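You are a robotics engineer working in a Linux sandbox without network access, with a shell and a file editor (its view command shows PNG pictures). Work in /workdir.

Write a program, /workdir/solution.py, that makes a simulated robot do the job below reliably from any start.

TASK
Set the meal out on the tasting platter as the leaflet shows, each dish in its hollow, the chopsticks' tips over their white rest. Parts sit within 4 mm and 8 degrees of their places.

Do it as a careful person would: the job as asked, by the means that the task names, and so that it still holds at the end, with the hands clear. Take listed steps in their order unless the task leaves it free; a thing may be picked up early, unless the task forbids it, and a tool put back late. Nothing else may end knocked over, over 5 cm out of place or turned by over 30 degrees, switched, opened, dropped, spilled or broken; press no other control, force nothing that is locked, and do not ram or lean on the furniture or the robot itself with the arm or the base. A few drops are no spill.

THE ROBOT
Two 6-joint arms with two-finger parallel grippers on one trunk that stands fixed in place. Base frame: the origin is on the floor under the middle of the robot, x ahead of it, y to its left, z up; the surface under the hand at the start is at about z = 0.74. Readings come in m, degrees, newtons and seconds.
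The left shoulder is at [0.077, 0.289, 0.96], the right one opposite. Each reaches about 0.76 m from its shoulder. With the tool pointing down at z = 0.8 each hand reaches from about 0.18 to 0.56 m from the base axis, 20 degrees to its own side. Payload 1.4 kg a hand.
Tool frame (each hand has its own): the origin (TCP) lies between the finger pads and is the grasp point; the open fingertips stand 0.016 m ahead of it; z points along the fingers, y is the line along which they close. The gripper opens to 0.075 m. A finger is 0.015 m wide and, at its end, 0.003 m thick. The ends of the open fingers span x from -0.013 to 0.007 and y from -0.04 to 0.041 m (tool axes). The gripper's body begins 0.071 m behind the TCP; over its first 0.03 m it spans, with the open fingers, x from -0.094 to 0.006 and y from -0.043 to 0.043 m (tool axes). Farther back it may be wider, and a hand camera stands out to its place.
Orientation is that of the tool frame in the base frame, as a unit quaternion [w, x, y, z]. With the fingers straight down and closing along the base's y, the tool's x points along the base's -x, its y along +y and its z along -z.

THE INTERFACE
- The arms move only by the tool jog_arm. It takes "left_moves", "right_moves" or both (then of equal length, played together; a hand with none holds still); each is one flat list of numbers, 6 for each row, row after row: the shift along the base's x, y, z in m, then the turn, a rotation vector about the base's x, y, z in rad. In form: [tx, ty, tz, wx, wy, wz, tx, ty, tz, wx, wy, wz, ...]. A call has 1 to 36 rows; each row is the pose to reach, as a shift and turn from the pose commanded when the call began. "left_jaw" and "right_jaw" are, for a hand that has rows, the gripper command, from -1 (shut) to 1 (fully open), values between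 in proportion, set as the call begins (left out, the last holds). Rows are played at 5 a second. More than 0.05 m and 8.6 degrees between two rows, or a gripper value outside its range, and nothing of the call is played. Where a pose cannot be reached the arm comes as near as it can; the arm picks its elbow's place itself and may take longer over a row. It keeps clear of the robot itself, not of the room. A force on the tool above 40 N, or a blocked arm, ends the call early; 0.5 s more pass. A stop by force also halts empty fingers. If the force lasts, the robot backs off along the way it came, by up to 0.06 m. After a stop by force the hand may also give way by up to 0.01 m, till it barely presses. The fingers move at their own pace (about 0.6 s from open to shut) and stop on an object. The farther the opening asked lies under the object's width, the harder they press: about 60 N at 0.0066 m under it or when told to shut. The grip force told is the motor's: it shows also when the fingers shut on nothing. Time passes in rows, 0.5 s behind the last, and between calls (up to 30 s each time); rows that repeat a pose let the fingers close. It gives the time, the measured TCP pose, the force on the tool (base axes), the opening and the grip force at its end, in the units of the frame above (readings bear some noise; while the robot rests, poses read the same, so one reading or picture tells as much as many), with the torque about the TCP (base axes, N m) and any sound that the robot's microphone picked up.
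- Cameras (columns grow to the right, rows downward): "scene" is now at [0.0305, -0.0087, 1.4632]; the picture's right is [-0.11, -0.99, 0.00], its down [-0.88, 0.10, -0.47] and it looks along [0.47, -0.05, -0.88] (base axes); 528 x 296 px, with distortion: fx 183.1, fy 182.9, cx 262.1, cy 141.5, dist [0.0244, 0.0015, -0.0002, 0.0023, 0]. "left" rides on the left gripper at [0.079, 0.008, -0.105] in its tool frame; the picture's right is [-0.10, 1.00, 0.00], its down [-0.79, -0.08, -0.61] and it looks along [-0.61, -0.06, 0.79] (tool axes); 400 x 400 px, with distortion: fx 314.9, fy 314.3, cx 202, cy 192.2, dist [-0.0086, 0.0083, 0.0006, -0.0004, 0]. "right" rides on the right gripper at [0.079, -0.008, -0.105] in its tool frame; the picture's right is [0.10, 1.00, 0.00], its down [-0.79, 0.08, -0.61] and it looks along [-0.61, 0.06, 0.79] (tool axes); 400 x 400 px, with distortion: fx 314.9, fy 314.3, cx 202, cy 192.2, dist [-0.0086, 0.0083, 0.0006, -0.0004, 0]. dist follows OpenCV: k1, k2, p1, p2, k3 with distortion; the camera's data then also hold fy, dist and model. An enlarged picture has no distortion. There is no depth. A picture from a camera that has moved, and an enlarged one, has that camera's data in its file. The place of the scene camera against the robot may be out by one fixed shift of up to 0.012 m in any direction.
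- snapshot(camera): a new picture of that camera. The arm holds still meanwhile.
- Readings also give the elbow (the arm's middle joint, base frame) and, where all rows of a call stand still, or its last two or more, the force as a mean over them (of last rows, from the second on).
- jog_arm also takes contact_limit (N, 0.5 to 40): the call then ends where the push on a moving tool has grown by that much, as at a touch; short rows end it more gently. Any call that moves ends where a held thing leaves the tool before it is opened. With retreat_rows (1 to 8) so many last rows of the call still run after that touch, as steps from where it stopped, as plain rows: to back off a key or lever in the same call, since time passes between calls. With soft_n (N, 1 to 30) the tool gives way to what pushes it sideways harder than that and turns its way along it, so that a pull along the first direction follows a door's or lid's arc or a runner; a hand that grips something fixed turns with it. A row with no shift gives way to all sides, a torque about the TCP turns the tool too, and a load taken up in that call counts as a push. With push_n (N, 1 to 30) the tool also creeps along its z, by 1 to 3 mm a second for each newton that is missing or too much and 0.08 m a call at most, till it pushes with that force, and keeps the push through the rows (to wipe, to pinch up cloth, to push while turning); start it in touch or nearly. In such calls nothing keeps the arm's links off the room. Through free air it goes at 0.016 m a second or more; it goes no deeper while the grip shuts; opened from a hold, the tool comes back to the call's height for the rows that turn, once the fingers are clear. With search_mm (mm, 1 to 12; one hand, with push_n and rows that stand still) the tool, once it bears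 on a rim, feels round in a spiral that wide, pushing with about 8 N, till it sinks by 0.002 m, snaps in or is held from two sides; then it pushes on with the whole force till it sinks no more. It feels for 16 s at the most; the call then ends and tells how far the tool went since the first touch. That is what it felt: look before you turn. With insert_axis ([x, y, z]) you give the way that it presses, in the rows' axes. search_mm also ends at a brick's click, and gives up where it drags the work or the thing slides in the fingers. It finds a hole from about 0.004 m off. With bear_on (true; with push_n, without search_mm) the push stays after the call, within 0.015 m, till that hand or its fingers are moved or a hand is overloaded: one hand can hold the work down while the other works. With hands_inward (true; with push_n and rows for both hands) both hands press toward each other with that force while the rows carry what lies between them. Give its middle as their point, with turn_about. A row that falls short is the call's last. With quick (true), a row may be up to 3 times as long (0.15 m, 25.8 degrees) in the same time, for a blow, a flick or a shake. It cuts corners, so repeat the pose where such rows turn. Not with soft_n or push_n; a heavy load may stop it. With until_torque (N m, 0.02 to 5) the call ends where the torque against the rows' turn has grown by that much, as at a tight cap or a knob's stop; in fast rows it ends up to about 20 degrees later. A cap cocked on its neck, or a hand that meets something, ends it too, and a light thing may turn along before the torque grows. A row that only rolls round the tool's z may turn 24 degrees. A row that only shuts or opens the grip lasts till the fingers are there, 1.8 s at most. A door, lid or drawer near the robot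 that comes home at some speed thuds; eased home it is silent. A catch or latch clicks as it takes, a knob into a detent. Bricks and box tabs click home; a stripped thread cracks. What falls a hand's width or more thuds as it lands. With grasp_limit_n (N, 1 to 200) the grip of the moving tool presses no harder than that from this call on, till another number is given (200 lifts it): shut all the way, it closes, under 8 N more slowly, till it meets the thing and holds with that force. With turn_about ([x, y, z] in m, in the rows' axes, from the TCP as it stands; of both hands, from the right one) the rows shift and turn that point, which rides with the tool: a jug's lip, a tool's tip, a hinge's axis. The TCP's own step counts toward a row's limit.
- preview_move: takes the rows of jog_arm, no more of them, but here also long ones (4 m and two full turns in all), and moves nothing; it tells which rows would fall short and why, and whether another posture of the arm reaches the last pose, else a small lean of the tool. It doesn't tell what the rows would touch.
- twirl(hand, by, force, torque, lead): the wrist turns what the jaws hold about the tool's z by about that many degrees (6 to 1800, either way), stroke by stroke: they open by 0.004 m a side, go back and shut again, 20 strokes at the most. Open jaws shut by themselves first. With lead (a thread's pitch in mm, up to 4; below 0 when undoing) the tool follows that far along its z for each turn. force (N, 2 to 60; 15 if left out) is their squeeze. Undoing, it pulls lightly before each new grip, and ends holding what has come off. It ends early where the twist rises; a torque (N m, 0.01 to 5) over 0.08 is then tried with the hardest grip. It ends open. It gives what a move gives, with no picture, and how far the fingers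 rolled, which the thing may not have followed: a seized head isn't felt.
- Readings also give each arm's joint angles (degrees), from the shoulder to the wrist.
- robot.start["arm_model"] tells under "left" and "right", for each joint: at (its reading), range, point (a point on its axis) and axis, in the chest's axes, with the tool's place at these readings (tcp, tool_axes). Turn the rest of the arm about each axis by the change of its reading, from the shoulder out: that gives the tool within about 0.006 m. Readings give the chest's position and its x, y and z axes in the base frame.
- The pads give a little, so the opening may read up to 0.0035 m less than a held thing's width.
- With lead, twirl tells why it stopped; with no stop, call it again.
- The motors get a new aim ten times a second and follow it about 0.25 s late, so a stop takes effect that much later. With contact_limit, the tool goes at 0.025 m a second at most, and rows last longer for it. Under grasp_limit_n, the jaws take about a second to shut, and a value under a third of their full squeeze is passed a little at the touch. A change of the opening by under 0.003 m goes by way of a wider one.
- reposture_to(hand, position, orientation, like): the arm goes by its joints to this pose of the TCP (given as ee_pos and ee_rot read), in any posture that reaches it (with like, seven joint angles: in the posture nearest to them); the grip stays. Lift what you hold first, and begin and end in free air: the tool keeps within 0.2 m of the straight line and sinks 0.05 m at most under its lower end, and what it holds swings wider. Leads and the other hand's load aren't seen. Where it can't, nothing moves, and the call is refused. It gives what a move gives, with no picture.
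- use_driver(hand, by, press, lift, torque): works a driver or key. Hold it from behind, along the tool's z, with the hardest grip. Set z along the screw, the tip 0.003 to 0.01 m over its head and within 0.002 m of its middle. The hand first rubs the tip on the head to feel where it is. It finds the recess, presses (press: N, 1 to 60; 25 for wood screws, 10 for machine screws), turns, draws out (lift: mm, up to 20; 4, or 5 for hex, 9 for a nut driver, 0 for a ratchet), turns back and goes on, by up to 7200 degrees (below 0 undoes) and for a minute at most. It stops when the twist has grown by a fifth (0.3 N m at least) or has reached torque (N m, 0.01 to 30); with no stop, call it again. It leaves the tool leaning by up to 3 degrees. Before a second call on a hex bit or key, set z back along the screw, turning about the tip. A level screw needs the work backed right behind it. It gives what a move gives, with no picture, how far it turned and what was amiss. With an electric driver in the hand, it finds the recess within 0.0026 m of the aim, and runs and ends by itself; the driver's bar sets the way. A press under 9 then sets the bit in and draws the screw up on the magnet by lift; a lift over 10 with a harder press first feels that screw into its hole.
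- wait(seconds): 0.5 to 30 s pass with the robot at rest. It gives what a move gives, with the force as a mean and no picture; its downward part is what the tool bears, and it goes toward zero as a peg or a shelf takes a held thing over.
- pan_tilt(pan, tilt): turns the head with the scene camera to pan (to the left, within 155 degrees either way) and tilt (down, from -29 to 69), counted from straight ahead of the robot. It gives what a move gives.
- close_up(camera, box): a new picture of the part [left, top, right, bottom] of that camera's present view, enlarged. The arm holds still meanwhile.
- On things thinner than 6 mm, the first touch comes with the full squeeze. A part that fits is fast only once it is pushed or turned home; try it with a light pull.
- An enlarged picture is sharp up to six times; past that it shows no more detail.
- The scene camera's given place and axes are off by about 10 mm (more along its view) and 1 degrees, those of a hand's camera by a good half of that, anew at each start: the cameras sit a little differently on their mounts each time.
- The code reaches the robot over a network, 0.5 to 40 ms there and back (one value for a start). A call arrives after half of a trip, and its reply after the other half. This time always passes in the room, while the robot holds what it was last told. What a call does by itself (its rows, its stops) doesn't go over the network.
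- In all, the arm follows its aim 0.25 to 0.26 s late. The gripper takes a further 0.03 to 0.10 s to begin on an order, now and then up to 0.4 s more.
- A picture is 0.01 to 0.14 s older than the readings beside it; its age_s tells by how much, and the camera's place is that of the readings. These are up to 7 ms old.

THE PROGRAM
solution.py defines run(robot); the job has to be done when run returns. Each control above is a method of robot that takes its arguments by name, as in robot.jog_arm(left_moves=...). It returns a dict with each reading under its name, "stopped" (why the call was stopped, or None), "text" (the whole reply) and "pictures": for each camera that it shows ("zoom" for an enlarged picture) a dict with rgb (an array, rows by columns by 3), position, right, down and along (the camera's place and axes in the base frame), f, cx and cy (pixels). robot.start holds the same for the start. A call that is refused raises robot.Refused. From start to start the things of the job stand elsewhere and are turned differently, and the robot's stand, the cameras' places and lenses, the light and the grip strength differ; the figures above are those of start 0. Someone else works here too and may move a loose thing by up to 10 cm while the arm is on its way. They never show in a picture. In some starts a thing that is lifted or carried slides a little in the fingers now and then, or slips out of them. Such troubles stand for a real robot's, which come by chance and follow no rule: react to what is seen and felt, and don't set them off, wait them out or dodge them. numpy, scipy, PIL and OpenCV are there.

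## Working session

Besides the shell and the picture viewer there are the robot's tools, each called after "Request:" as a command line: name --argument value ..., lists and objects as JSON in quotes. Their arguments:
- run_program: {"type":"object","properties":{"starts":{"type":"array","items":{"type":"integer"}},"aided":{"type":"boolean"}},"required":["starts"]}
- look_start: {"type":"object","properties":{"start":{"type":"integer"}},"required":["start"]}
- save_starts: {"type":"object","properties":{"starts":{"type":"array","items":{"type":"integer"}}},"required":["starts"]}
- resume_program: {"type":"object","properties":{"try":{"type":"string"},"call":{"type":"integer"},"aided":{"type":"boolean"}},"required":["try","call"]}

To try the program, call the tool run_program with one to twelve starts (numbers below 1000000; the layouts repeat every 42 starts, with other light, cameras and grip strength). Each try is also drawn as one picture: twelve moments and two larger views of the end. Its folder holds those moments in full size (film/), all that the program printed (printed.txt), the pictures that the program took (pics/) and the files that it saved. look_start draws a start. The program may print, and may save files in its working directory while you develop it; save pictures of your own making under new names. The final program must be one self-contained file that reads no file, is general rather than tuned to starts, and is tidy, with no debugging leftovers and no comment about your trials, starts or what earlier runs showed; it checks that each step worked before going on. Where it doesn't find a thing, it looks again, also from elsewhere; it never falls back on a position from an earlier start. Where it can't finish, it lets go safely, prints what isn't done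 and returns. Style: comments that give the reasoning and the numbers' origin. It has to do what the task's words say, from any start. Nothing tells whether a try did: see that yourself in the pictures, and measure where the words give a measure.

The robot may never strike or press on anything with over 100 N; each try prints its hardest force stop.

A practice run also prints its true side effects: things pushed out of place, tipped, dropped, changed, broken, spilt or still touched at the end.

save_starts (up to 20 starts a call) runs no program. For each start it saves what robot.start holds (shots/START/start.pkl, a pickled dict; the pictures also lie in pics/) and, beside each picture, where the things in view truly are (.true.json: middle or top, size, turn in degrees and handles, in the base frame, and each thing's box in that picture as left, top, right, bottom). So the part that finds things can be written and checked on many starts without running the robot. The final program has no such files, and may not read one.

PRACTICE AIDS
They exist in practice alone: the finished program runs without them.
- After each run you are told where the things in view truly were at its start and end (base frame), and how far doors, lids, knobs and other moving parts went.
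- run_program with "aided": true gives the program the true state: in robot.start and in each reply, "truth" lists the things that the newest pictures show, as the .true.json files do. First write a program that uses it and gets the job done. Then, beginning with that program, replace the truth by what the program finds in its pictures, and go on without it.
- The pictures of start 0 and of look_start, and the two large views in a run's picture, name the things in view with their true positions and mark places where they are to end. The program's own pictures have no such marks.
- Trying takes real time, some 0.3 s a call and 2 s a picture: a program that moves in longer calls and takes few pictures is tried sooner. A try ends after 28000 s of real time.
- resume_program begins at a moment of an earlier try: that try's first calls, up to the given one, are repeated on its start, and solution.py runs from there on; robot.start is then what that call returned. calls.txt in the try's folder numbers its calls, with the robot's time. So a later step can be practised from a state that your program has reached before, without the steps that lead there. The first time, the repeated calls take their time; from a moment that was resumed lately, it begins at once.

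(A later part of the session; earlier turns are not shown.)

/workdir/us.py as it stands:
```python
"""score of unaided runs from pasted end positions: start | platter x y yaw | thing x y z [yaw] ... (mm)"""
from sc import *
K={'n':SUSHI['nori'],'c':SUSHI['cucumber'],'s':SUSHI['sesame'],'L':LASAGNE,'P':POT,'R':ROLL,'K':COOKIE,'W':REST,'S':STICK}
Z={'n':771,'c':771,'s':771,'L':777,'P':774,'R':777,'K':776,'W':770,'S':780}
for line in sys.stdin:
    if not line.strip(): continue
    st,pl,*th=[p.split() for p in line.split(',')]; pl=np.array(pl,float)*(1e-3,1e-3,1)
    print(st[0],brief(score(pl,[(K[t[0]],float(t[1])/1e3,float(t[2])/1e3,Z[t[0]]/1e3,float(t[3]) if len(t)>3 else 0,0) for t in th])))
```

Request:
run_program --starts '[125,115,109,84,89,88,93,98,100,90,104,107]' --aided false

```text
start 125: the program ran to its end; ended at 786 s after 532 calls; force stops 0; side effects: none; picture: runs/041_start125/film.png
truly, at the start (base frame, m): tasting platter middle [0.415, 0.048, 0.76], turned -89.0 degrees; nori sushi piece middle [0.466, 0.306, 0.756], turned 122.0 degrees; cucumber sushi piece middle [0.22, 0.345, 0.752], turned -31.0 degrees; sesame sushi piece middle [0.687, 0.386, 0.752], turned -38.0 degrees; sesame sushi piece middle [0.462, 0.404, 0.756], turned 132.0 degrees; nori sushi piece middle [0.563, 0.371, 0.752], turned -157.0 degrees; cucumber sushi piece middle [0.226, 0.495, 0.752], turned -50.0 degrees; lasagne square middle [0.46, -0.306, 0.762], turned -36.0 degrees; peanut sauce pot middle [0.248, -0.396, 0.756], turned -61.0 degrees; mint summer roll middle [0.594, -0.238, 0.758], turned -123.0 degrees; small cookie sandwich middle [0.349, -0.305, 0.761], turned -29.0 degrees; chopstick rest middle [0.221, -0.218,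 0.751], turned 171.0 degrees; red chopstick middle [0.227, 0.076, 0.761], turned -93.0 degrees; red chopstick middle [0.251, 0.075, 0.761], turned -93.0 degrees; sushi tray middle [0.4, 0.36, 0.745], turned -90.0 degrees; chopstick holder middle [0.239, 0.061, 0.751], turned -93.0 degrees
truly, at the end (base frame, m): tasting platter middle [0.415, 0.048, 0.76], turned -89.0 degrees; nori sushi piece middle [0.391, 0.183, 0.771], turned -178.0 degrees; cucumber sushi piece middle [0.395, -0.086, 0.771], turned -136.0 degrees; sesame sushi piece middle [0.394, 0.02, 0.771], turned -81.0 degrees; sesame sushi piece middle [0.392, 0.076, 0.771], turned 28.0 degrees; nori sushi piece middle [0.394, -0.032, 0.771], turned 145.0 degrees; cucumber sushi piece middle [0.392, 0.129, 0.771], turned 174.0 degrees; lasagne square middle [0.478, 0.175, 0.777], turned 90.0 degrees; peanut sauce pot middle [0.48, 0.096, 0.774], turned 75.0 degrees; mint summer roll middle [0.481, 0.014, 0.777], turned -88.0 degrees; small cookie sandwich middle [0.485, -0.082, 0.776], turned 2.0 degrees; chopstick rest middle [0.328, 0.088, 0.77], turned -90.0 degrees; red chopstick middle [0.341, 0.047, 0.78], turned -89.0 degrees; red chopstick middle [0.317, 0.047, 0.78], turned -89.0 degrees; sushi tray middle [0.4, 0.36, 0.745], turned -90.0 degrees; takeaway tray middle [0.4, -0.275, 0.745], turned -90.0 degrees
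Looking again: the fingers do not get down beside the summer roll
The meal is set out.

start 115: the program ran to its end; ended at 718 s after 490 calls; force stops 0; side effects: none; picture: runs/041_start115/film.png
truly, at the start (base frame, m): tasting platter middle [0.519, -0.087, 0.76], turned -85.0 degrees; nori sushi piece middle [0.745, 0.172, 0.752], turned 177.0 degrees; cucumber sushi piece middle [0.295, 0.236, 0.752], turned 94.0 degrees; sesame sushi piece middle [0.469, 0.229, 0.756], turned -175.0 degrees; sesame sushi piece middle [0.366, 0.202, 0.752], turned 32.0 degrees; nori sushi piece middle [0.679, 0.265, 0.752], turned -59.0 degrees; cucumber sushi piece middle [0.411, 0.344, 0.752], turned -162.0 degrees; lasagne square middle [0.542, -0.458, 0.762], turned -147.0 degrees; peanut sauce pot middle [0.313, -0.528, 0.756], turned 7.0 degrees; mint summer roll middle [0.705, -0.363, 0.758], turned -175.0 degrees; small cookie sandwich middle [0.532, -0.588, 0.757], turned 48.0 degrees; chopstick rest middle [0.328, -0.398, 0.751], turned 133.0 degrees; red chopstick middle [0.312, -0.052, 0.761], turned -90.0 degrees; red chopstick middle [0.336, -0.052, 0.761], turned -90.0 degrees; takeaway tray middle [0.5, -0.425, 0.745], turned -90.0 degrees; sushi tray middle [0.5, 0.21, 0.745], turned -90.0 degrees
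truly, at the end (base frame, m): tasting platter middle [0.519, -0.087, 0.76], turned -85.0 degrees; nori sushi piece middle [0.503, -0.17, 0.771], turned 121.0 degrees; cucumber sushi piece middle [0.509, -0.222, 0.771], turned 69.0 degrees; sesame sushi piece middle [0.495, -0.062, 0.771], turned 145.0 degrees; sesame sushi piece middle [0.501, -0.116, 0.771], turned -23.0 degrees; nori sushi piece middle [0.484, 0.045, 0.771], turned -100.0 degrees; cucumber sushi piece middle [0.491, -0.008, 0.771], turned 157.0 degrees; lasagne square middle [0.574, 0.044, 0.777], turned -86.0 degrees; peanut sauce pot middle [0.58, -0.033, 0.774], turned 101.0 degrees; mint summer roll middle [0.585, -0.117, 0.777], turned -86.0 degrees; small cookie sandwich middle [0.596, -0.214, 0.776], turned 83.0 degrees; chopstick rest middle [0.429, -0.055, 0.77], turned -84.0 degrees; red chopstick middle [0.422, -0.098, 0.78], turned -84.0 degrees; red chopstick middle [0.445, -0.095, 0.78], turned -84.0 degrees; takeaway tray middle [0.5, -0.425, 0.745], turned -90.0 degrees
The meal is set out.

start 109: the program ran to its end; ended at 805 s after 528 calls; force stops 0; side effects: none; picture: runs/041_start109/film.png
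truly, at the start (base frame, m): tasting platter middle [0.532, 0.064, 0.76], turned -89.0 degrees; nori sushi piece middle [0.489, 0.529, 0.752], turned -10.0 degrees; cucumber sushi piece middle [0.657, 0.439, 0.752], turned 49.0 degrees; sesame sushi piece middle [0.544, 0.334, 0.756], turned -142.0 degrees; sesame sushi piece middle [0.419, 0.306, 0.756], turned -120.0 degrees; nori sushi piece middle [0.657, 0.333, 0.752], turned 149.0 degrees; cucumber sushi piece middle [0.314, 0.355, 0.752], turned 27.0 degrees; peanut sauce pot middle [0.466, -0.318, 0.76], turned -82.0 degrees; mint summer roll middle [0.527, -0.228, 0.762], turned 90.0 degrees; small cookie sandwich middle [0.399, -0.442, 0.757], turned 107.0 degrees; chopstick rest middle [0.337, -0.191, 0.751], turned -41.0 degrees; red chopstick middle [0.308, 0.101, 0.761], turned -78.0 degrees; red chopstick middle [0.332, 0.106, 0.761], turned -78.0 degrees; chopstick holder middle [0.323, 0.089, 0.751], turned -78.0 degrees; sushi tray middle [0.5, 0.36, 0.745], turned -90.0 degrees; takeaway tray middle [0.5, -0.275, 0.745], turned -90.0 degrees
truly, at the end (base frame, m): tasting platter middle [0.532, 0.064, 0.76], turned -89.0 degrees; nori sushi piece middle [0.508, 0.198, 0.771], turned 52.0 degrees; cucumber sushi piece middle [0.514, -0.071, 0.771], turned -24.0 degrees; sesame sushi piece middle [0.51, 0.091, 0.771], turned 172.0 degrees; sesame sushi piece middle [0.51, 0.038, 0.771], turned -118.0 degrees; nori sushi piece middle [0.512, -0.016, 0.771], turned 121.0 degrees; cucumber sushi piece middle [0.509, 0.144, 0.771], turned -62.0 degrees; lasagne square middle [0.594, 0.192, 0.777], turned 1.0 degrees; peanut sauce pot middle [0.597, 0.114, 0.774], turned 25.0 degrees; mint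 summer roll middle [0.599, 0.03, 0.777], turned 92.0 degrees; small cookie sandwich middle [0.604, -0.067, 0.776], turned 155.0 degrees; chopstick rest middle [0.445, 0.102, 0.77], turned -88.0 degrees; red chopstick middle [0.434, 0.063, 0.78], turned -89.0 degrees; red chopstick middle [0.458, 0.063, 0.78], turned -89.0 degrees; sushi tray middle [0.5, 0.36, 0.745], turned -90.0 degrees
The meal is set out.

start 84: the program ran to its end; ended at 655 s after 445 calls; force stops 0; side effects: none; picture: runs/041_start84/film.png
truly, at the start (base frame, m): tasting platter middle [0.504, -0.111, 0.76], turned -92.0 degrees; nori sushi piece middle [0.606, 0.345, 0.752], turned -150.0 degrees; cucumber sushi piece middle [0.338, 0.206, 0.752], turned -47.0 degrees; sesame sushi piece middle [0.511, 0.247, 0.756], turned -150.0 degrees; sesame sushi piece middle [0.487, 0.157, 0.756], turned 106.0 degrees; nori sushi piece middle [0.524, 0.349, 0.752], turned -137.0 degrees; cucumber sushi piece middle [0.342, 0.309, 0.752], turned 32.0 degrees; lasagne square middle [0.505, -0.495, 0.762], turned -120.0 degrees; peanut sauce pot middle [0.665, -0.467, 0.756], turned 123.0 degrees; mint summer roll middle [0.493, -0.408, 0.762], turned 9.0 degrees; small cookie sandwich middle [0.389, -0.479, 0.761], turned 122.0 degrees; chopstick rest middle [0.289, -0.26, 0.751], turned 171.0 degrees; red chopstick middle [0.298, -0.024, 0.761], turned -83.0 degrees; red chopstick middle [0.322, -0.02, 0.761], turned -83.0 degrees; chopstick holder middle [0.312, -0.037, 0.751], turned -83.0 degrees; sushi tray middle [0.5, 0.21, 0.745], turned -90.0 degrees
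truly, at the end (base frame, m): tasting platter middle [0.504, -0.111, 0.76], turned -92.0 degrees; nori sushi piece middle [0.48, -0.192, 0.771], turned 162.0 degrees; cucumber sushi piece middle [0.479, -0.244, 0.771], turned -64.0 degrees; sesame sushi piece middle [0.484, -0.085, 0.771], turned 133.0 degrees; sesame sushi piece middle [0.483, -0.137, 0.771], turned 119.0 degrees; nori sushi piece middle [0.486, 0.024, 0.771], turned -49.0 degrees; cucumber sushi piece middle [0.486, -0.029, 0.771], turned -15.0 degrees; lasagne square middle [0.575, 0.01, 0.777], turned -92.0 degrees; peanut sauce pot middle [0.572, -0.066, 0.774], turned 167.0 degrees; mint summer roll middle [0.568, -0.149, 0.777], turned -92.0 degrees; small cookie sandwich middle [0.567, -0.246, 0.776], turned 150.0 degrees; chopstick rest middle [0.419, -0.067, 0.77], turned -92.0 degrees; red chopstick middle [0.431, -0.11, 0.78], turned -92.0 degrees; red chopstick middle [0.406, -0.108, 0.78], turned -92.0 degrees; takeaway tray middle [0.453, -0.46, 0.745], turned -81.0 degrees
The meal is set out.

start 89: the program ran to its end; ended at 742 s after 489 calls; force stops 0; side effects: none; picture: runs/041_start89/film.png
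truly, at the start (base frame, m): tasting platter middle [0.501, 0.004, 0.76], turned -91.0 degrees; nori sushi piece middle [0.638, 0.314, 0.752], turned 56.0 degrees; cucumber sushi piece middle [0.44, 0.43, 0.752], turned 73.0 degrees; sesame sushi piece middle [0.599, 0.234, 0.752], turned 20.0 degrees; sesame sushi piece middle [0.367, 0.41, 0.752], turned 177.0 degrees; nori sushi piece middle [0.501, 0.273, 0.756], turned -68.0 degrees; cucumber sushi piece middle [0.294, 0.226, 0.752], turned 81.0 degrees; lasagne square middle [0.271, -0.4, 0.758], turned 60.0 degrees; peanut sauce pot middle [0.531, -0.349, 0.76], turned -166.0 degrees; mint summer roll middle [0.685, -0.265, 0.758], turned -125.0 degrees; small cookie sandwich middle [0.262, -0.23, 0.757], turned -16.0 degrees; chopstick rest middle [0.257, -0.09, 0.751], turned 160.0 degrees; red chopstick middle [0.277, 0.062, 0.761], turned -69.0 degrees; red chopstick middle [0.299, 0.07, 0.761], turned -69.0 degrees; chopstick holder middle [0.294, 0.052, 0.751], turned -69.0 degrees; sushi tray middle [0.45, 0.31, 0.745], turned -90.0 degrees
truly, at the end (base frame, m): tasting platter middle [0.501, 0.004, 0.76], turned -91.0 degrees; nori sushi piece middle [0.478, -0.077, 0.771], turned -6.0 degrees; cucumber sushi piece middle [0.477, -0.131, 0.771], turned -34.0 degrees; sesame sushi piece middle [0.479, -0.023, 0.771], turned -12.0 degrees; sesame sushi piece middle [0.48, 0.032, 0.771], turned 40.0 degrees; nori sushi piece middle [0.48, 0.139, 0.771], turned -85.0 degrees; cucumber sushi piece middle [0.481, 0.084, 0.771], turned 34.0 degrees; lasagne square middle [0.57, 0.127, 0.777], turned 178.0 degrees; peanut sauce pot middle [0.568, 0.05, 0.774], turned -122.0 degrees; mint summer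 roll middle [0.565, -0.034, 0.777], turned -90.0 degrees; small cookie sandwich middle [0.566, -0.131, 0.776], turned -64.0 degrees; chopstick rest middle [0.415, 0.045, 0.77], turned 89.0 degrees; red chopstick middle [0.403, 0.007, 0.78], turned -91.0 degrees; red chopstick middle [0.427, 0.005, 0.78], turned -91.0 degrees; sushi tray middle [0.45, 0.31, 0.745], turned -90.0 degrees; takeaway tray middle [0.45, -0.325, 0.745], turned -90.0 degrees
Looking again: the nori sushi is not where it was
The meal is set out.

start 88: the program ran to its end; ended at 652 s after 452 calls; force stops 0; side effects: none; picture: runs/041_start88/film.png
truly, at the start (base frame, m): tasting platter middle [0.518, -0.097, 0.76], turned -90.0 degrees; nori sushi piece middle [0.709, 0.258, 0.752], turned -175.0 degrees; cucumber sushi piece middle [0.436, 0.152, 0.756], turned -53.0 degrees; sesame sushi piece middle [0.615, 0.357, 0.752], turned -137.0 degrees; sesame sushi piece middle [0.529, 0.234, 0.756], turned -130.0 degrees; nori sushi piece middle [0.719, 0.099, 0.752], turned 47.0 degrees; cucumber sushi piece middle [0.309, 0.16, 0.752], turned -111.0 degrees; lasagne square middle [0.365, -0.369, 0.758], turned 128.0 degrees; peanut sauce pot middle [0.408, -0.554, 0.756], turned 177.0 degrees; mint summer roll middle [0.521, -0.357, 0.762], turned 81.0 degrees; small cookie sandwich middle [0.61, -0.592, 0.757], turned -149.0 degrees; chopstick rest middle [0.334, -0.513, 0.751], turned 4.0 degrees; red chopstick middle [0.304, -0.155, 0.761], turned -76.0 degrees; red chopstick middle [0.328, -0.149, 0.761], turned -76.0 degrees; sushi tray middle [0.5, 0.21, 0.745], turned -90.0 degrees; chopstick holder middle [0.32, -0.166, 0.751], turned -76.0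 degrees
truly, at the end (base frame, m): tasting platter middle [0.518, -0.097, 0.76], turned -90.0 degrees; nori sushi piece middle [0.498, 0.038, 0.771], turned 154.0 degrees; cucumber sushi piece middle [0.495, -0.233, 0.771], turned -99.0 degrees; sesame sushi piece middle [0.496, -0.124, 0.771], turned 178.0 degrees; sesame sushi piece middle [0.497, -0.069, 0.771], turned -174.0 degrees; nori sushi piece middle [0.494, -0.179, 0.771], turned 16.0 degrees; cucumber sushi piece middle [0.496, -0.016, 0.771], turned -125.0 degrees; lasagne square middle [0.584, 0.027, 0.777], turned 89.0 degrees; peanut sauce pot middle [0.584, -0.049, 0.774], turned -109.0 degrees; mint summer roll middle [0.584, -0.134, 0.777], turned 89.0 degrees; small cookie sandwich middle [0.582, -0.231, 0.776], turned -120.0 degrees; chopstick rest middle [0.432, -0.055, 0.77], turned 90.0 degrees; red chopstick middle [0.42, -0.095, 0.78], turned -91.0 degrees; red chopstick middle [0.443, -0.097, 0.78], turned -90.0 degrees
The meal is set out.

start 93: the program ran to its end; ended at 820 s after 534 calls; force stops 0; side effects: none; picture: runs/041_start93/film.png
truly, at the start (base frame, m): tasting platter middle [0.519, -0.077, 0.76], turned 90.0 degrees; nori sushi piece middle [0.411, 0.185, 0.756], turned 156.0 degrees; cucumber sushi piece middle [0.65, 0.195, 0.752], turned -86.0 degrees; sesame sushi piece middle [0.342, 0.201, 0.752], turned 151.0 degrees; sesame sushi piece middle [0.542, 0.398, 0.752], turned 35.0 degrees; nori sushi piece middle [0.444, 0.291, 0.756], turned 120.0 degrees; cucumber sushi piece middle [0.66, 0.258, 0.752], turned 160.0 degrees; lasagne square middle [0.565, -0.351, 0.762], turned 81.0 degrees; peanut sauce pot middle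 [0.325, -0.368, 0.756], turned 91.0 degrees; small cookie sandwich middle [0.643, -0.551, 0.757], turned -121.0 degrees; chopstick rest middle [0.305, -0.205, 0.751], turned -35.0 degrees; red chopstick middle [0.296, -0.045, 0.761], turned -84.0 degrees; red chopstick middle [0.319, -0.042, 0.761], turned -84.0 degrees; chopstick holder middle [0.309, -0.058, 0.751], turned -84.0 degrees; sushi tray middle [0.476, 0.243, 0.745], turned -89.0 degrees; takeaway tray middle [0.5, -0.375, 0.745], turned -90.0 degrees
truly, at the end (base frame, m): tasting platter middle [0.519, -0.077, 0.76], turned 90.0 degrees; nori sushi piece middle [0.541, -0.213, 0.771], turned 96.0 degrees; cucumber sushi piece middle [0.542, 0.059, 0.771], turned -116.0 degrees; sesame sushi piece middle [0.541, -0.103, 0.771], turned 106.0 degrees; sesame sushi piece middle [0.542, -0.049, 0.771], turned -24.0 degrees; nori sushi piece middle [0.54, 0.005, 0.771], turned 150.0 degrees; cucumber sushi piece middle [0.54, -0.158, 0.771], turned 85.0 degrees; lasagne square middle [0.451, -0.202, 0.777], turned 89.0 degrees; peanut sauce pot middle [0.452, -0.125, 0.774], turned 138.0 degrees; mint summer roll middle [0.454, -0.04, 0.777], turned -90.0 degrees; small cookie sandwich middle [0.454, 0.058, 0.776], turned -46.0 degrees; chopstick rest middle [0.605, -0.116, 0.77], turned -90.0 degrees; red chopstick middle [0.593, -0.077, 0.78], turned 90.0 degrees; red chopstick middle [0.618, -0.075, 0.78], turned 90.0 degrees; sushi tray middle [0.476, 0.242, 0.745], turned -88.0 degrees
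The meal is set out.

start 98: the program ran to its end; ended at 693 s after 465 calls; force stops 0; side effects: none; picture: runs/041_start98/film.png
truly, at the start (base frame, m): tasting platter middle [0.503, -0.035, 0.76], turned -90.0 degrees; nori sushi piece middle [0.54, 0.23, 0.756], turned 135.0 degrees; cucumber sushi piece middle [0.292, 0.136, 0.752], turned -57.0 degrees; sesame sushi piece middle [0.664, 0.214, 0.752], turned 123.0 degrees; sesame sushi piece middle [0.395, 0.262, 0.756], turned 172.0 degrees; nori sushi piece middle [0.445, 0.401, 0.752], turned 99.0 degrees; cucumber sushi piece middle [0.302, 0.223, 0.752], turned 24.0 degrees; lasagne square middle [0.37, -0.405, 0.762], turned 93.0 degrees; peanut sauce pot middle [0.471, -0.42, 0.76], turned 137.0 degrees; mint summer roll middle [0.503, -0.342, 0.762], turned -10.0 degrees; small cookie sandwich middle [0.392, -0.322, 0.761], turned -100.0 degrees; chopstick rest middle [0.301, -0.19, 0.751], turned 24.0 degrees; red chopstick middle [0.319, -0.011, 0.761], turned -94.0 degrees; red chopstick middle [0.343, -0.013, 0.761], turned -94.0 degrees; chopstick holder middle [0.33, -0.027, 0.751], turned -94.0 degrees; sushi tray middle [0.45, 0.26, 0.745], turned -90.0 degrees
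truly, at the end (base frame, m): tasting platter middle [0.503, -0.035, 0.76], turned -90.0 degrees; nori sushi piece middle [0.481, -0.115, 0.771], turned 105.0 degrees; cucumber sushi piece middle [0.479, -0.17, 0.771], turned -58.0 degrees; sesame sushi piece middle [0.483, -0.062, 0.771], turned 78.0 degrees; sesame sushi piece middle [0.482, -0.009, 0.771], turned 37.0 degrees; nori sushi piece middle [0.482, 0.1, 0.771], turned 53.0 degrees; cucumber sushi piece middle [0.482, 0.046, 0.771], turned -82.0 degrees; lasagne square middle [0.568, 0.091, 0.777], turned -91.0 degrees; peanut sauce pot middle [0.568, 0.012, 0.774], turned -178.0 degrees; mint summer roll middle [0.569, -0.071, 0.777], turned 90.0 degrees; small cookie sandwich middle [0.567, -0.167, 0.776], turned -99.0 degrees; chopstick rest middle [0.418, 0.005, 0.77], turned 90.0 degrees; red chopstick middle [0.406, -0.034, 0.78], turned -91.0 degrees; red chopstick middle [0.43, -0.034, 0.78], turned -90.0 degrees; sushi tray middle [0.45, 0.26, 0.745], turned -90.0 degrees; takeaway tray middle [0.448, -0.378, 0.745], turned -100.0 degrees
Looking again: the cucumber sushi is not where it was
The meal is set out.

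start 100: the program ran to its end; ended at 717 s after 514 calls; force stops 0; side effects: none; picture: runs/041_start100/film.png
truly, at the start (base frame, m): tasting platter middle [0.41, 0.0, 0.76], turned -90.0 degrees; nori sushi piece middle [0.571, 0.247, 0.752], turned 27.0 degrees; cucumber sushi piece middle [0.385, 0.273, 0.756], turned -98.0 degrees; sesame sushi piece middle [0.562, 0.451, 0.752], turned 78.0 degrees; sesame sushi piece middle [0.232, 0.251, 0.752], turned 79.0 degrees; nori sushi piece middle [0.265, 0.365, 0.752], turned -5.0 degrees; cucumber sushi piece middle [0.379, 0.445, 0.752], turned -81.0 degrees; lasagne square middle [0.328, -0.349, 0.762], turned 46.0 degrees; peanut sauce pot middle [0.542, -0.475, 0.756], turned 32.0 degrees; mint summer roll middle [0.557, -0.305, 0.758], turned -101.0 degrees; small cookie sandwich middle [0.22, -0.391, 0.757], turned -77.0 degrees; chopstick rest middle [0.219, -0.221, 0.751], turned -112.0 degrees; red chopstick middle [0.205, 0.045, 0.761], turned -87.0 degrees; red chopstick middle [0.229, 0.046, 0.761], turned -87.0 degrees; takeaway tray middle [0.4, -0.325, 0.745], turned -90.0 degrees; chopstick holder middle [0.217, 0.03, 0.751], turned -87.0 degrees
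truly, at the end (base frame, m): tasting platter middle [0.41, 0.0, 0.76], turned -90.0 degrees; nori sushi piece middle [0.387, 0.135, 0.771], turned -143.0 degrees; cucumber sushi piece middle [0.389, -0.136, 0.771], turned -143.0 degrees; sesame sushi piece middle [0.388, -0.028, 0.771], turned 18.0 degrees; sesame sushi piece middle [0.389, 0.027, 0.771], turned 79.0 degrees; nori sushi piece middle [0.389, -0.081, 0.771], turned 40.0 degrees; cucumber sushi piece middle [0.386, 0.081, 0.771], turned -157.0 degrees; lasagne square middle [0.476, 0.124, 0.777], turned 0.0 degrees; peanut sauce pot middle [0.478, 0.049, 0.774], turned 92.0 degrees; mint summer roll middle [0.476, -0.036, 0.777], turned 90.0 degrees; small cookie sandwich middle [0.476, -0.132, 0.776], turned -120.0 degrees; chopstick rest middle [0.324, 0.04, 0.77], turned -90.0 degrees; red chopstick middle [0.336, 0.001, 0.78], turned -90.0 degrees; red chopstick middle [0.312, 0.0, 0.78], turned -90.0 degrees; sushi tray middle [0.401, 0.31, 0.745], turned -90.0 degrees; takeaway tray middle [0.396, -0.325, 0.745], turned -90.0 degrees
Looking again: the lasagne cannot be put down as it is held
Looking again: the left arm was stopped: stopped in row 18 (left hand): the held thing left the tool; the commanded pose is now the measured one
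The meal is set out.

start 90: the program ran to its end; ended at 645 s after 444 calls; force stops 0; side effects: none; picture: runs/041_start90/film.png
truly, at the start (base frame, m): tasting platter middle [0.429, -0.051, 0.76], turned -93.0 degrees; nori sushi piece middle [0.227, 0.191, 0.752], turned -120.0 degrees; cucumber sushi piece middle [0.271, 0.387, 0.752], turned 137.0 degrees; sesame sushi piece middle [0.456, 0.388, 0.752], turned -85.0 degrees; sesame sushi piece middle [0.379, 0.19, 0.756], turned -5.0 degrees; cucumber sushi piece middle [0.456, 0.248, 0.756], turned 17.0 degrees; lasagne square middle [0.553, -0.416, 0.758], turned 34.0 degrees; peanut sauce pot middle [0.433, -0.444, 0.76], turned 73.0 degrees; mint summer roll middle [0.421, -0.335, 0.762], turned 72.0 degrees; small cookie sandwich middle [0.65, -0.291, 0.757], turned 165.0 degrees; chopstick rest middle [0.216, -0.441, 0.751], turned 168.0 degrees; red chopstick middle [0.23, 0.042, 0.761], turned -96.0 degrees; red chopstick middle [0.254, 0.04, 0.761], turned -96.0 degrees; takeaway tray middle [0.4, -0.375, 0.745], turned -90.0 degrees; chopstick holder middle [0.24, 0.026, 0.751], turned -96.0 degrees; sushi tray middle [0.407, 0.24, 0.745], turned -92.0 degrees
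truly, at the end (base frame, m): tasting platter middle [0.429, -0.051, 0.76], turned -93.0 degrees; nori sushi piece middle [0.412, 0.085, 0.771], turned 147.0 degrees; cucumber sushi piece middle [0.401, -0.184, 0.771], turned -16.0 degrees; sesame sushi piece middle [0.408, -0.021, 0.771], turned 168.0 degrees; sesame sushi piece middle [0.405, -0.076, 0.771], turned 8.0 degrees; nori sushi piece middle [0.402, -0.129, 0.771], turned 129.0 degrees; cucumber sushi piece middle [0.411, 0.031, 0.771], turned -16.0 degrees; lasagne square middle [0.5, 0.07, 0.777], turned -4.0 degrees; peanut sauce pot middle [0.497, -0.006, 0.774], turned 175.0 degrees; mint summer roll middle [0.492, -0.089, 0.777], turned 88.0 degrees; small cookie sandwich middle [0.49, -0.187, 0.776], turned 178.0 degrees; chopstick rest middle [0.345, -0.006, 0.77], turned -92.0 degrees; red chopstick middle [0.355, -0.046, 0.78], turned -93.0 degrees; red chopstick middle [0.331, -0.046, 0.78], turned -93.0 degrees; sushi tray middle [0.407, 0.24, 0.745], turned -92.0 degrees; takeaway tray middle [0.397, -0.375, 0.745], turned -90.0 degrees
Looking again: the nori sushi is not where it was
The meal is set out.

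start 104: the program ran to its end; ended at 614 s after 440 calls; force stops 0; side effects: none; picture: runs/041_start104/film.png
truly, at the start (base frame, m): tasting platter middle [0.41, 0.0, 0.76], turned -90.0 degrees; nori sushi piece middle [0.264, 0.265, 0.756], turned 22.0 degrees; cucumber sushi piece middle [0.636, 0.36, 0.752], turned -160.0 degrees; sesame sushi piece middle [0.461, 0.464, 0.752], turned -137.0 degrees; sesame sushi piece middle [0.228, 0.443, 0.752], turned 93.0 degrees; nori sushi piece middle [0.619, 0.274, 0.752], turned -108.0 degrees; cucumber sushi piece middle [0.339, 0.327, 0.756], turned -86.0 degrees; lasagne square middle [0.244, -0.257, 0.758], turned 69.0 degrees; peanut sauce pot middle [0.613, -0.246, 0.756], turned -166.0 degrees; mint summer roll middle [0.454, -0.378, 0.762], turned -161.0 degrees; small cookie sandwich middle [0.337, -0.324, 0.761], turned 79.0 degrees; chopstick rest middle [0.238, -0.14, 0.751], turned 97.0 degrees; red chopstick middle [0.216, 0.071, 0.761], turned -95.0 degrees; red chopstick middle [0.24, 0.069, 0.761], turned -95.0 degrees; sushi tray middle [0.352, 0.292, 0.745], turned -85.0 degrees; chopstick holder middle [0.227, 0.055, 0.751], turned -95.0 degrees
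truly, at the end (base frame, m): tasting platter middle [0.41, 0.0, 0.76], turned -90.0 degrees; nori sushi piece middle [0.387, 0.136, 0.771], turned -8.0 degrees; cucumber sushi piece middle [0.389, -0.136, 0.771], turned 140.0 degrees; sesame sushi piece middle [0.388, 0.027, 0.771], turned 148.0 degrees; sesame sushi piece middle [0.388, -0.027, 0.771], turned 48.0 degrees; nori sushi piece middle [0.388, -0.081, 0.771], turned -138.0 degrees; cucumber sushi piece middle [0.389, 0.08, 0.771], turned -146.0 degrees; lasagne square middle [0.475, 0.126, 0.777], turned 89.0 degrees; peanut sauce pot middle [0.476, 0.049, 0.774], turned -137.0 degrees; mint summer roll middle [0.477, -0.034, 0.777], turned -90.0 degrees; small cookie sandwich middle [0.475, -0.132, 0.776], turned 94.0 degrees; chopstick rest middle [0.324, 0.041, 0.77], turned 90.0 degrees; red chopstick middle [0.336, 0.001, 0.78], turned -90.0 degrees; red chopstick middle [0.312, 0.001, 0.78], turned -90.0 degrees; sushi tray middle [0.352, 0.292, 0.745], turned -85.0 degrees; takeaway tray middle [0.4, -0.325, 0.745], turned -90.0 degrees
The meal is set out.

start 107: the program ran to its end; ended at 697 s after 492 calls; force stops 0; side effects: none; picture: runs/041_start107/film.png
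truly, at the start (base frame, m): tasting platter middle [0.469, 0.059, 0.76], turned -91.0 degrees; nori sushi piece middle [0.279, 0.352, 0.752], turned -30.0 degrees; cucumber sushi piece middle [0.53, 0.358, 0.756], turned 48.0 degrees; sesame sushi piece middle [0.613, 0.451, 0.752], turned 63.0 degrees; sesame sushi piece middle [0.342, 0.494, 0.752], turned 44.0 degrees; nori sushi piece middle [0.434, 0.49, 0.752], turned -69.0 degrees; cucumber sushi piece middle [0.665, 0.313, 0.752], turned -64.0 degrees; lasagne square middle [0.299, -0.194, 0.758], turned 155.0 degrees; peanut sauce pot middle [0.299, -0.369, 0.756], turned -35.0 degrees; mint summer roll middle [0.563, -0.454, 0.758], turned 46.0 degrees; small cookie sandwich middle [0.618, -0.309, 0.757], turned -138.0 degrees; chopstick rest middle [0.291, -0.034, 0.751], turned 151.0 degrees; red chopstick middle [0.258, 0.155, 0.761], turned -90.0 degrees; red chopstick middle [0.282, 0.155, 0.761], turned -90.0 degrees; chopstick holder middle [0.27, 0.14, 0.751], turned -90.0 degrees; sushi tray middle [0.45, 0.36, 0.745], turned -90.0 degrees
truly, at the end (base frame, m): tasting platter middle [0.469, 0.059, 0.76], turned -91.0 degrees; nori sushi piece middle [0.446, -0.022, 0.771], turned -122.0 degrees; cucumber sushi piece middle [0.449, 0.141, 0.771], turned 16.0 degrees; sesame sushi piece middle [0.447, 0.032, 0.771], turned 2.0 degrees; sesame sushi piece middle [0.446, 0.087, 0.771], turned -18.0 degrees; nori sushi piece middle [0.449, 0.195, 0.771], turned -100.0 degrees; cucumber sushi piece middle [0.445, -0.077, 0.771], turned -125.0 degrees; lasagne square middle [0.537, 0.183, 0.777], turned -92.0 degrees; peanut sauce pot middle [0.536, 0.106, 0.774], turned -52.0 degrees;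 mint summer roll middle [0.533, 0.023, 0.777], turned 90.0 degrees; small cookie sandwich middle [0.532, -0.075, 0.776], turned -110.0 degrees; chopstick rest middle [0.383, 0.101, 0.77], turned 89.0 degrees; red chopstick middle [0.371, 0.062, 0.78], turned -91.0 degrees; red chopstick middle [0.395, 0.061, 0.78], turned -92.0 degrees; sushi tray middle [0.45, 0.36, 0.745], turned -90.0 degrees; chopstick holder middle [0.27, 0.14, 0.751], turned -90.0 degrees
The meal is set out.
```

```bash
cd /workdir; cp solution.py my/final_v3.py; cp -r src src_bak5; python3 us.py <<'E'
125,415 48 -89,n 391 183,c 395 -86,s 394 20,s 392 76,n 394 -32,c 392 129,L 478 175 90,P 480 96,R 481 14 -88,K 485 -82,W 328 88 -90,S 341 47 -89,S 317 47 -89
115,519 -87 -85,n 503 -170,c 509 -222,s 495 -62,s 501 -116,n 484 45,c 491 -8,L 574 44 -86,P 580 -33,R 585 -117 -86,K 596 -214,W 429 -55 -84,S 422 -98 -84,S 445 -95 -84
109,532 64 -89,n 508 198,c 514 -71,s 510 91,s 510 38,n 512 -16,c 509 144,L 594 192 1,P 597 114,R 599 30 92,K 604 -67,W 445 102 -88,S 434 63 -89,S 458 63 -89
84,504 -111 -92,n 480 -192,c 479 -244,s 484 -85,s 483 -137,n 486 24,c 486 -29,L 575 10 -92,P 572 -66,R 568 -149 -92,K 567 -246,W 419 -67 -92,S 431 -110 -92,S 406 -108 -92
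89,501 4 -91,n 478 -77,c 477 -131,s 479 -23,s 480 32,n 480 139,c 481 84,L 570 127 178,P 568 50,R 565 -34 -90,K 566 -131,W 415 45 89,S 403 7 -91,S 427 5 -91
88,518 -97 -90,n 498 38,c 495 -233,s 496 -124,s 497 -69,n 494 -179,c 496 -16,L 584 27 89,P 584 -49,R 584 -134 89,K 582 -231,W 432 -55 90,S 420 -95 -91,S 443 -97 -90
93,519 -77 90,n 541 -213,c 542 59,s 541 -103,s 542 -49,n 540 5,c 540 -158,L 451 -202 89,P 452 -125,R 454 -40 -90,K 454 58,W 605 -116 -90,S 593 -77 90,S 618 -75 90
98,503 -35 -90,n 481 -115,c 479 -170,s 483 -62,s 482 -9,n 482 100,c 482 46,L 568 91 -91,P 568 12,R 569 -71 90,K 567 -167,W 418 5 90,S 406 -34 -91,S 430 -34 -90
100,410 0 -90,n 387 135,c 389 -136,s 388 -28,s 389 27,n 389 -81,c 386 81,L 476 124 0,P 478 49,R 476 -36 90,K 476 -132,W 324 40 -90,S 336 1 -90,S 312 0 -90
90,429 -51 -93,n 412 85,c 401 -184,s 408 -21,s 405 -76,n 402 -129,c 411 31,L 500 70 -4,P 497 -6,R 492 -89 88,K 490 -187,W 345 -6 -92,S 355 -46 -93,S 331 -46 -93
104,410 0 -90,n 387 136,c 389 -136,s 388 27,s 388 -27,n 388 -81,c 389 80,L 475 126 89,P 476 49,R 477 -34 -90,K 475 -132,W 324 41 90,S 336 1 -90,S 312 1 -90
107,469 59 -91,n 446 -22,c 449 141,s 447 32,s 446 87,n 449 195,c 445 -77,L 537 183 -92,P 536 106,R 533 23 90,K 532 -75,W 383 101 89,S 371 62 -91,S 395 61 -92
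E
```

```text
125 OK   cooki 2.3 white 1.9 sesam 1.8 turn 1 tilt 0
115 OK   summe 3.0 chops 2.2 nori  1.9 turn 1 tilt 0
109 OK   cooki 2.5 lasag 2.0 sesam 1.8 turn 1 tilt 0
84 OK   sesam 1.9 white 1.7 lasag 1.7 turn 0 tilt 0
89 OK   cooki 1.8 nori  1.7 summe 1.6 turn 1 tilt 0
88 OK   nori  2.2 cucum 1.8 white 1.7 turn 1 tilt 0
93 OK   chops 2.8 cooki 2.1 cucum 1.9 turn 1 tilt 0
98 OK   lasag 2.6 sesam 1.9 cucum 1.8 turn 1 tilt 0
100 OK   sauce 2.5 cucum 2.1 cucum 1.5 turn 0 tilt 0
90 OK   nori  2.3 sesam 2.2 nori  1.8 turn 1 tilt 0
104 OK   summe 2.1 nori  1.9 white 1.5 turn 1 tilt 0
107 OK   sesam 2.0 cucum 2.0 summe 1.8 turn 1 tilt 0
```

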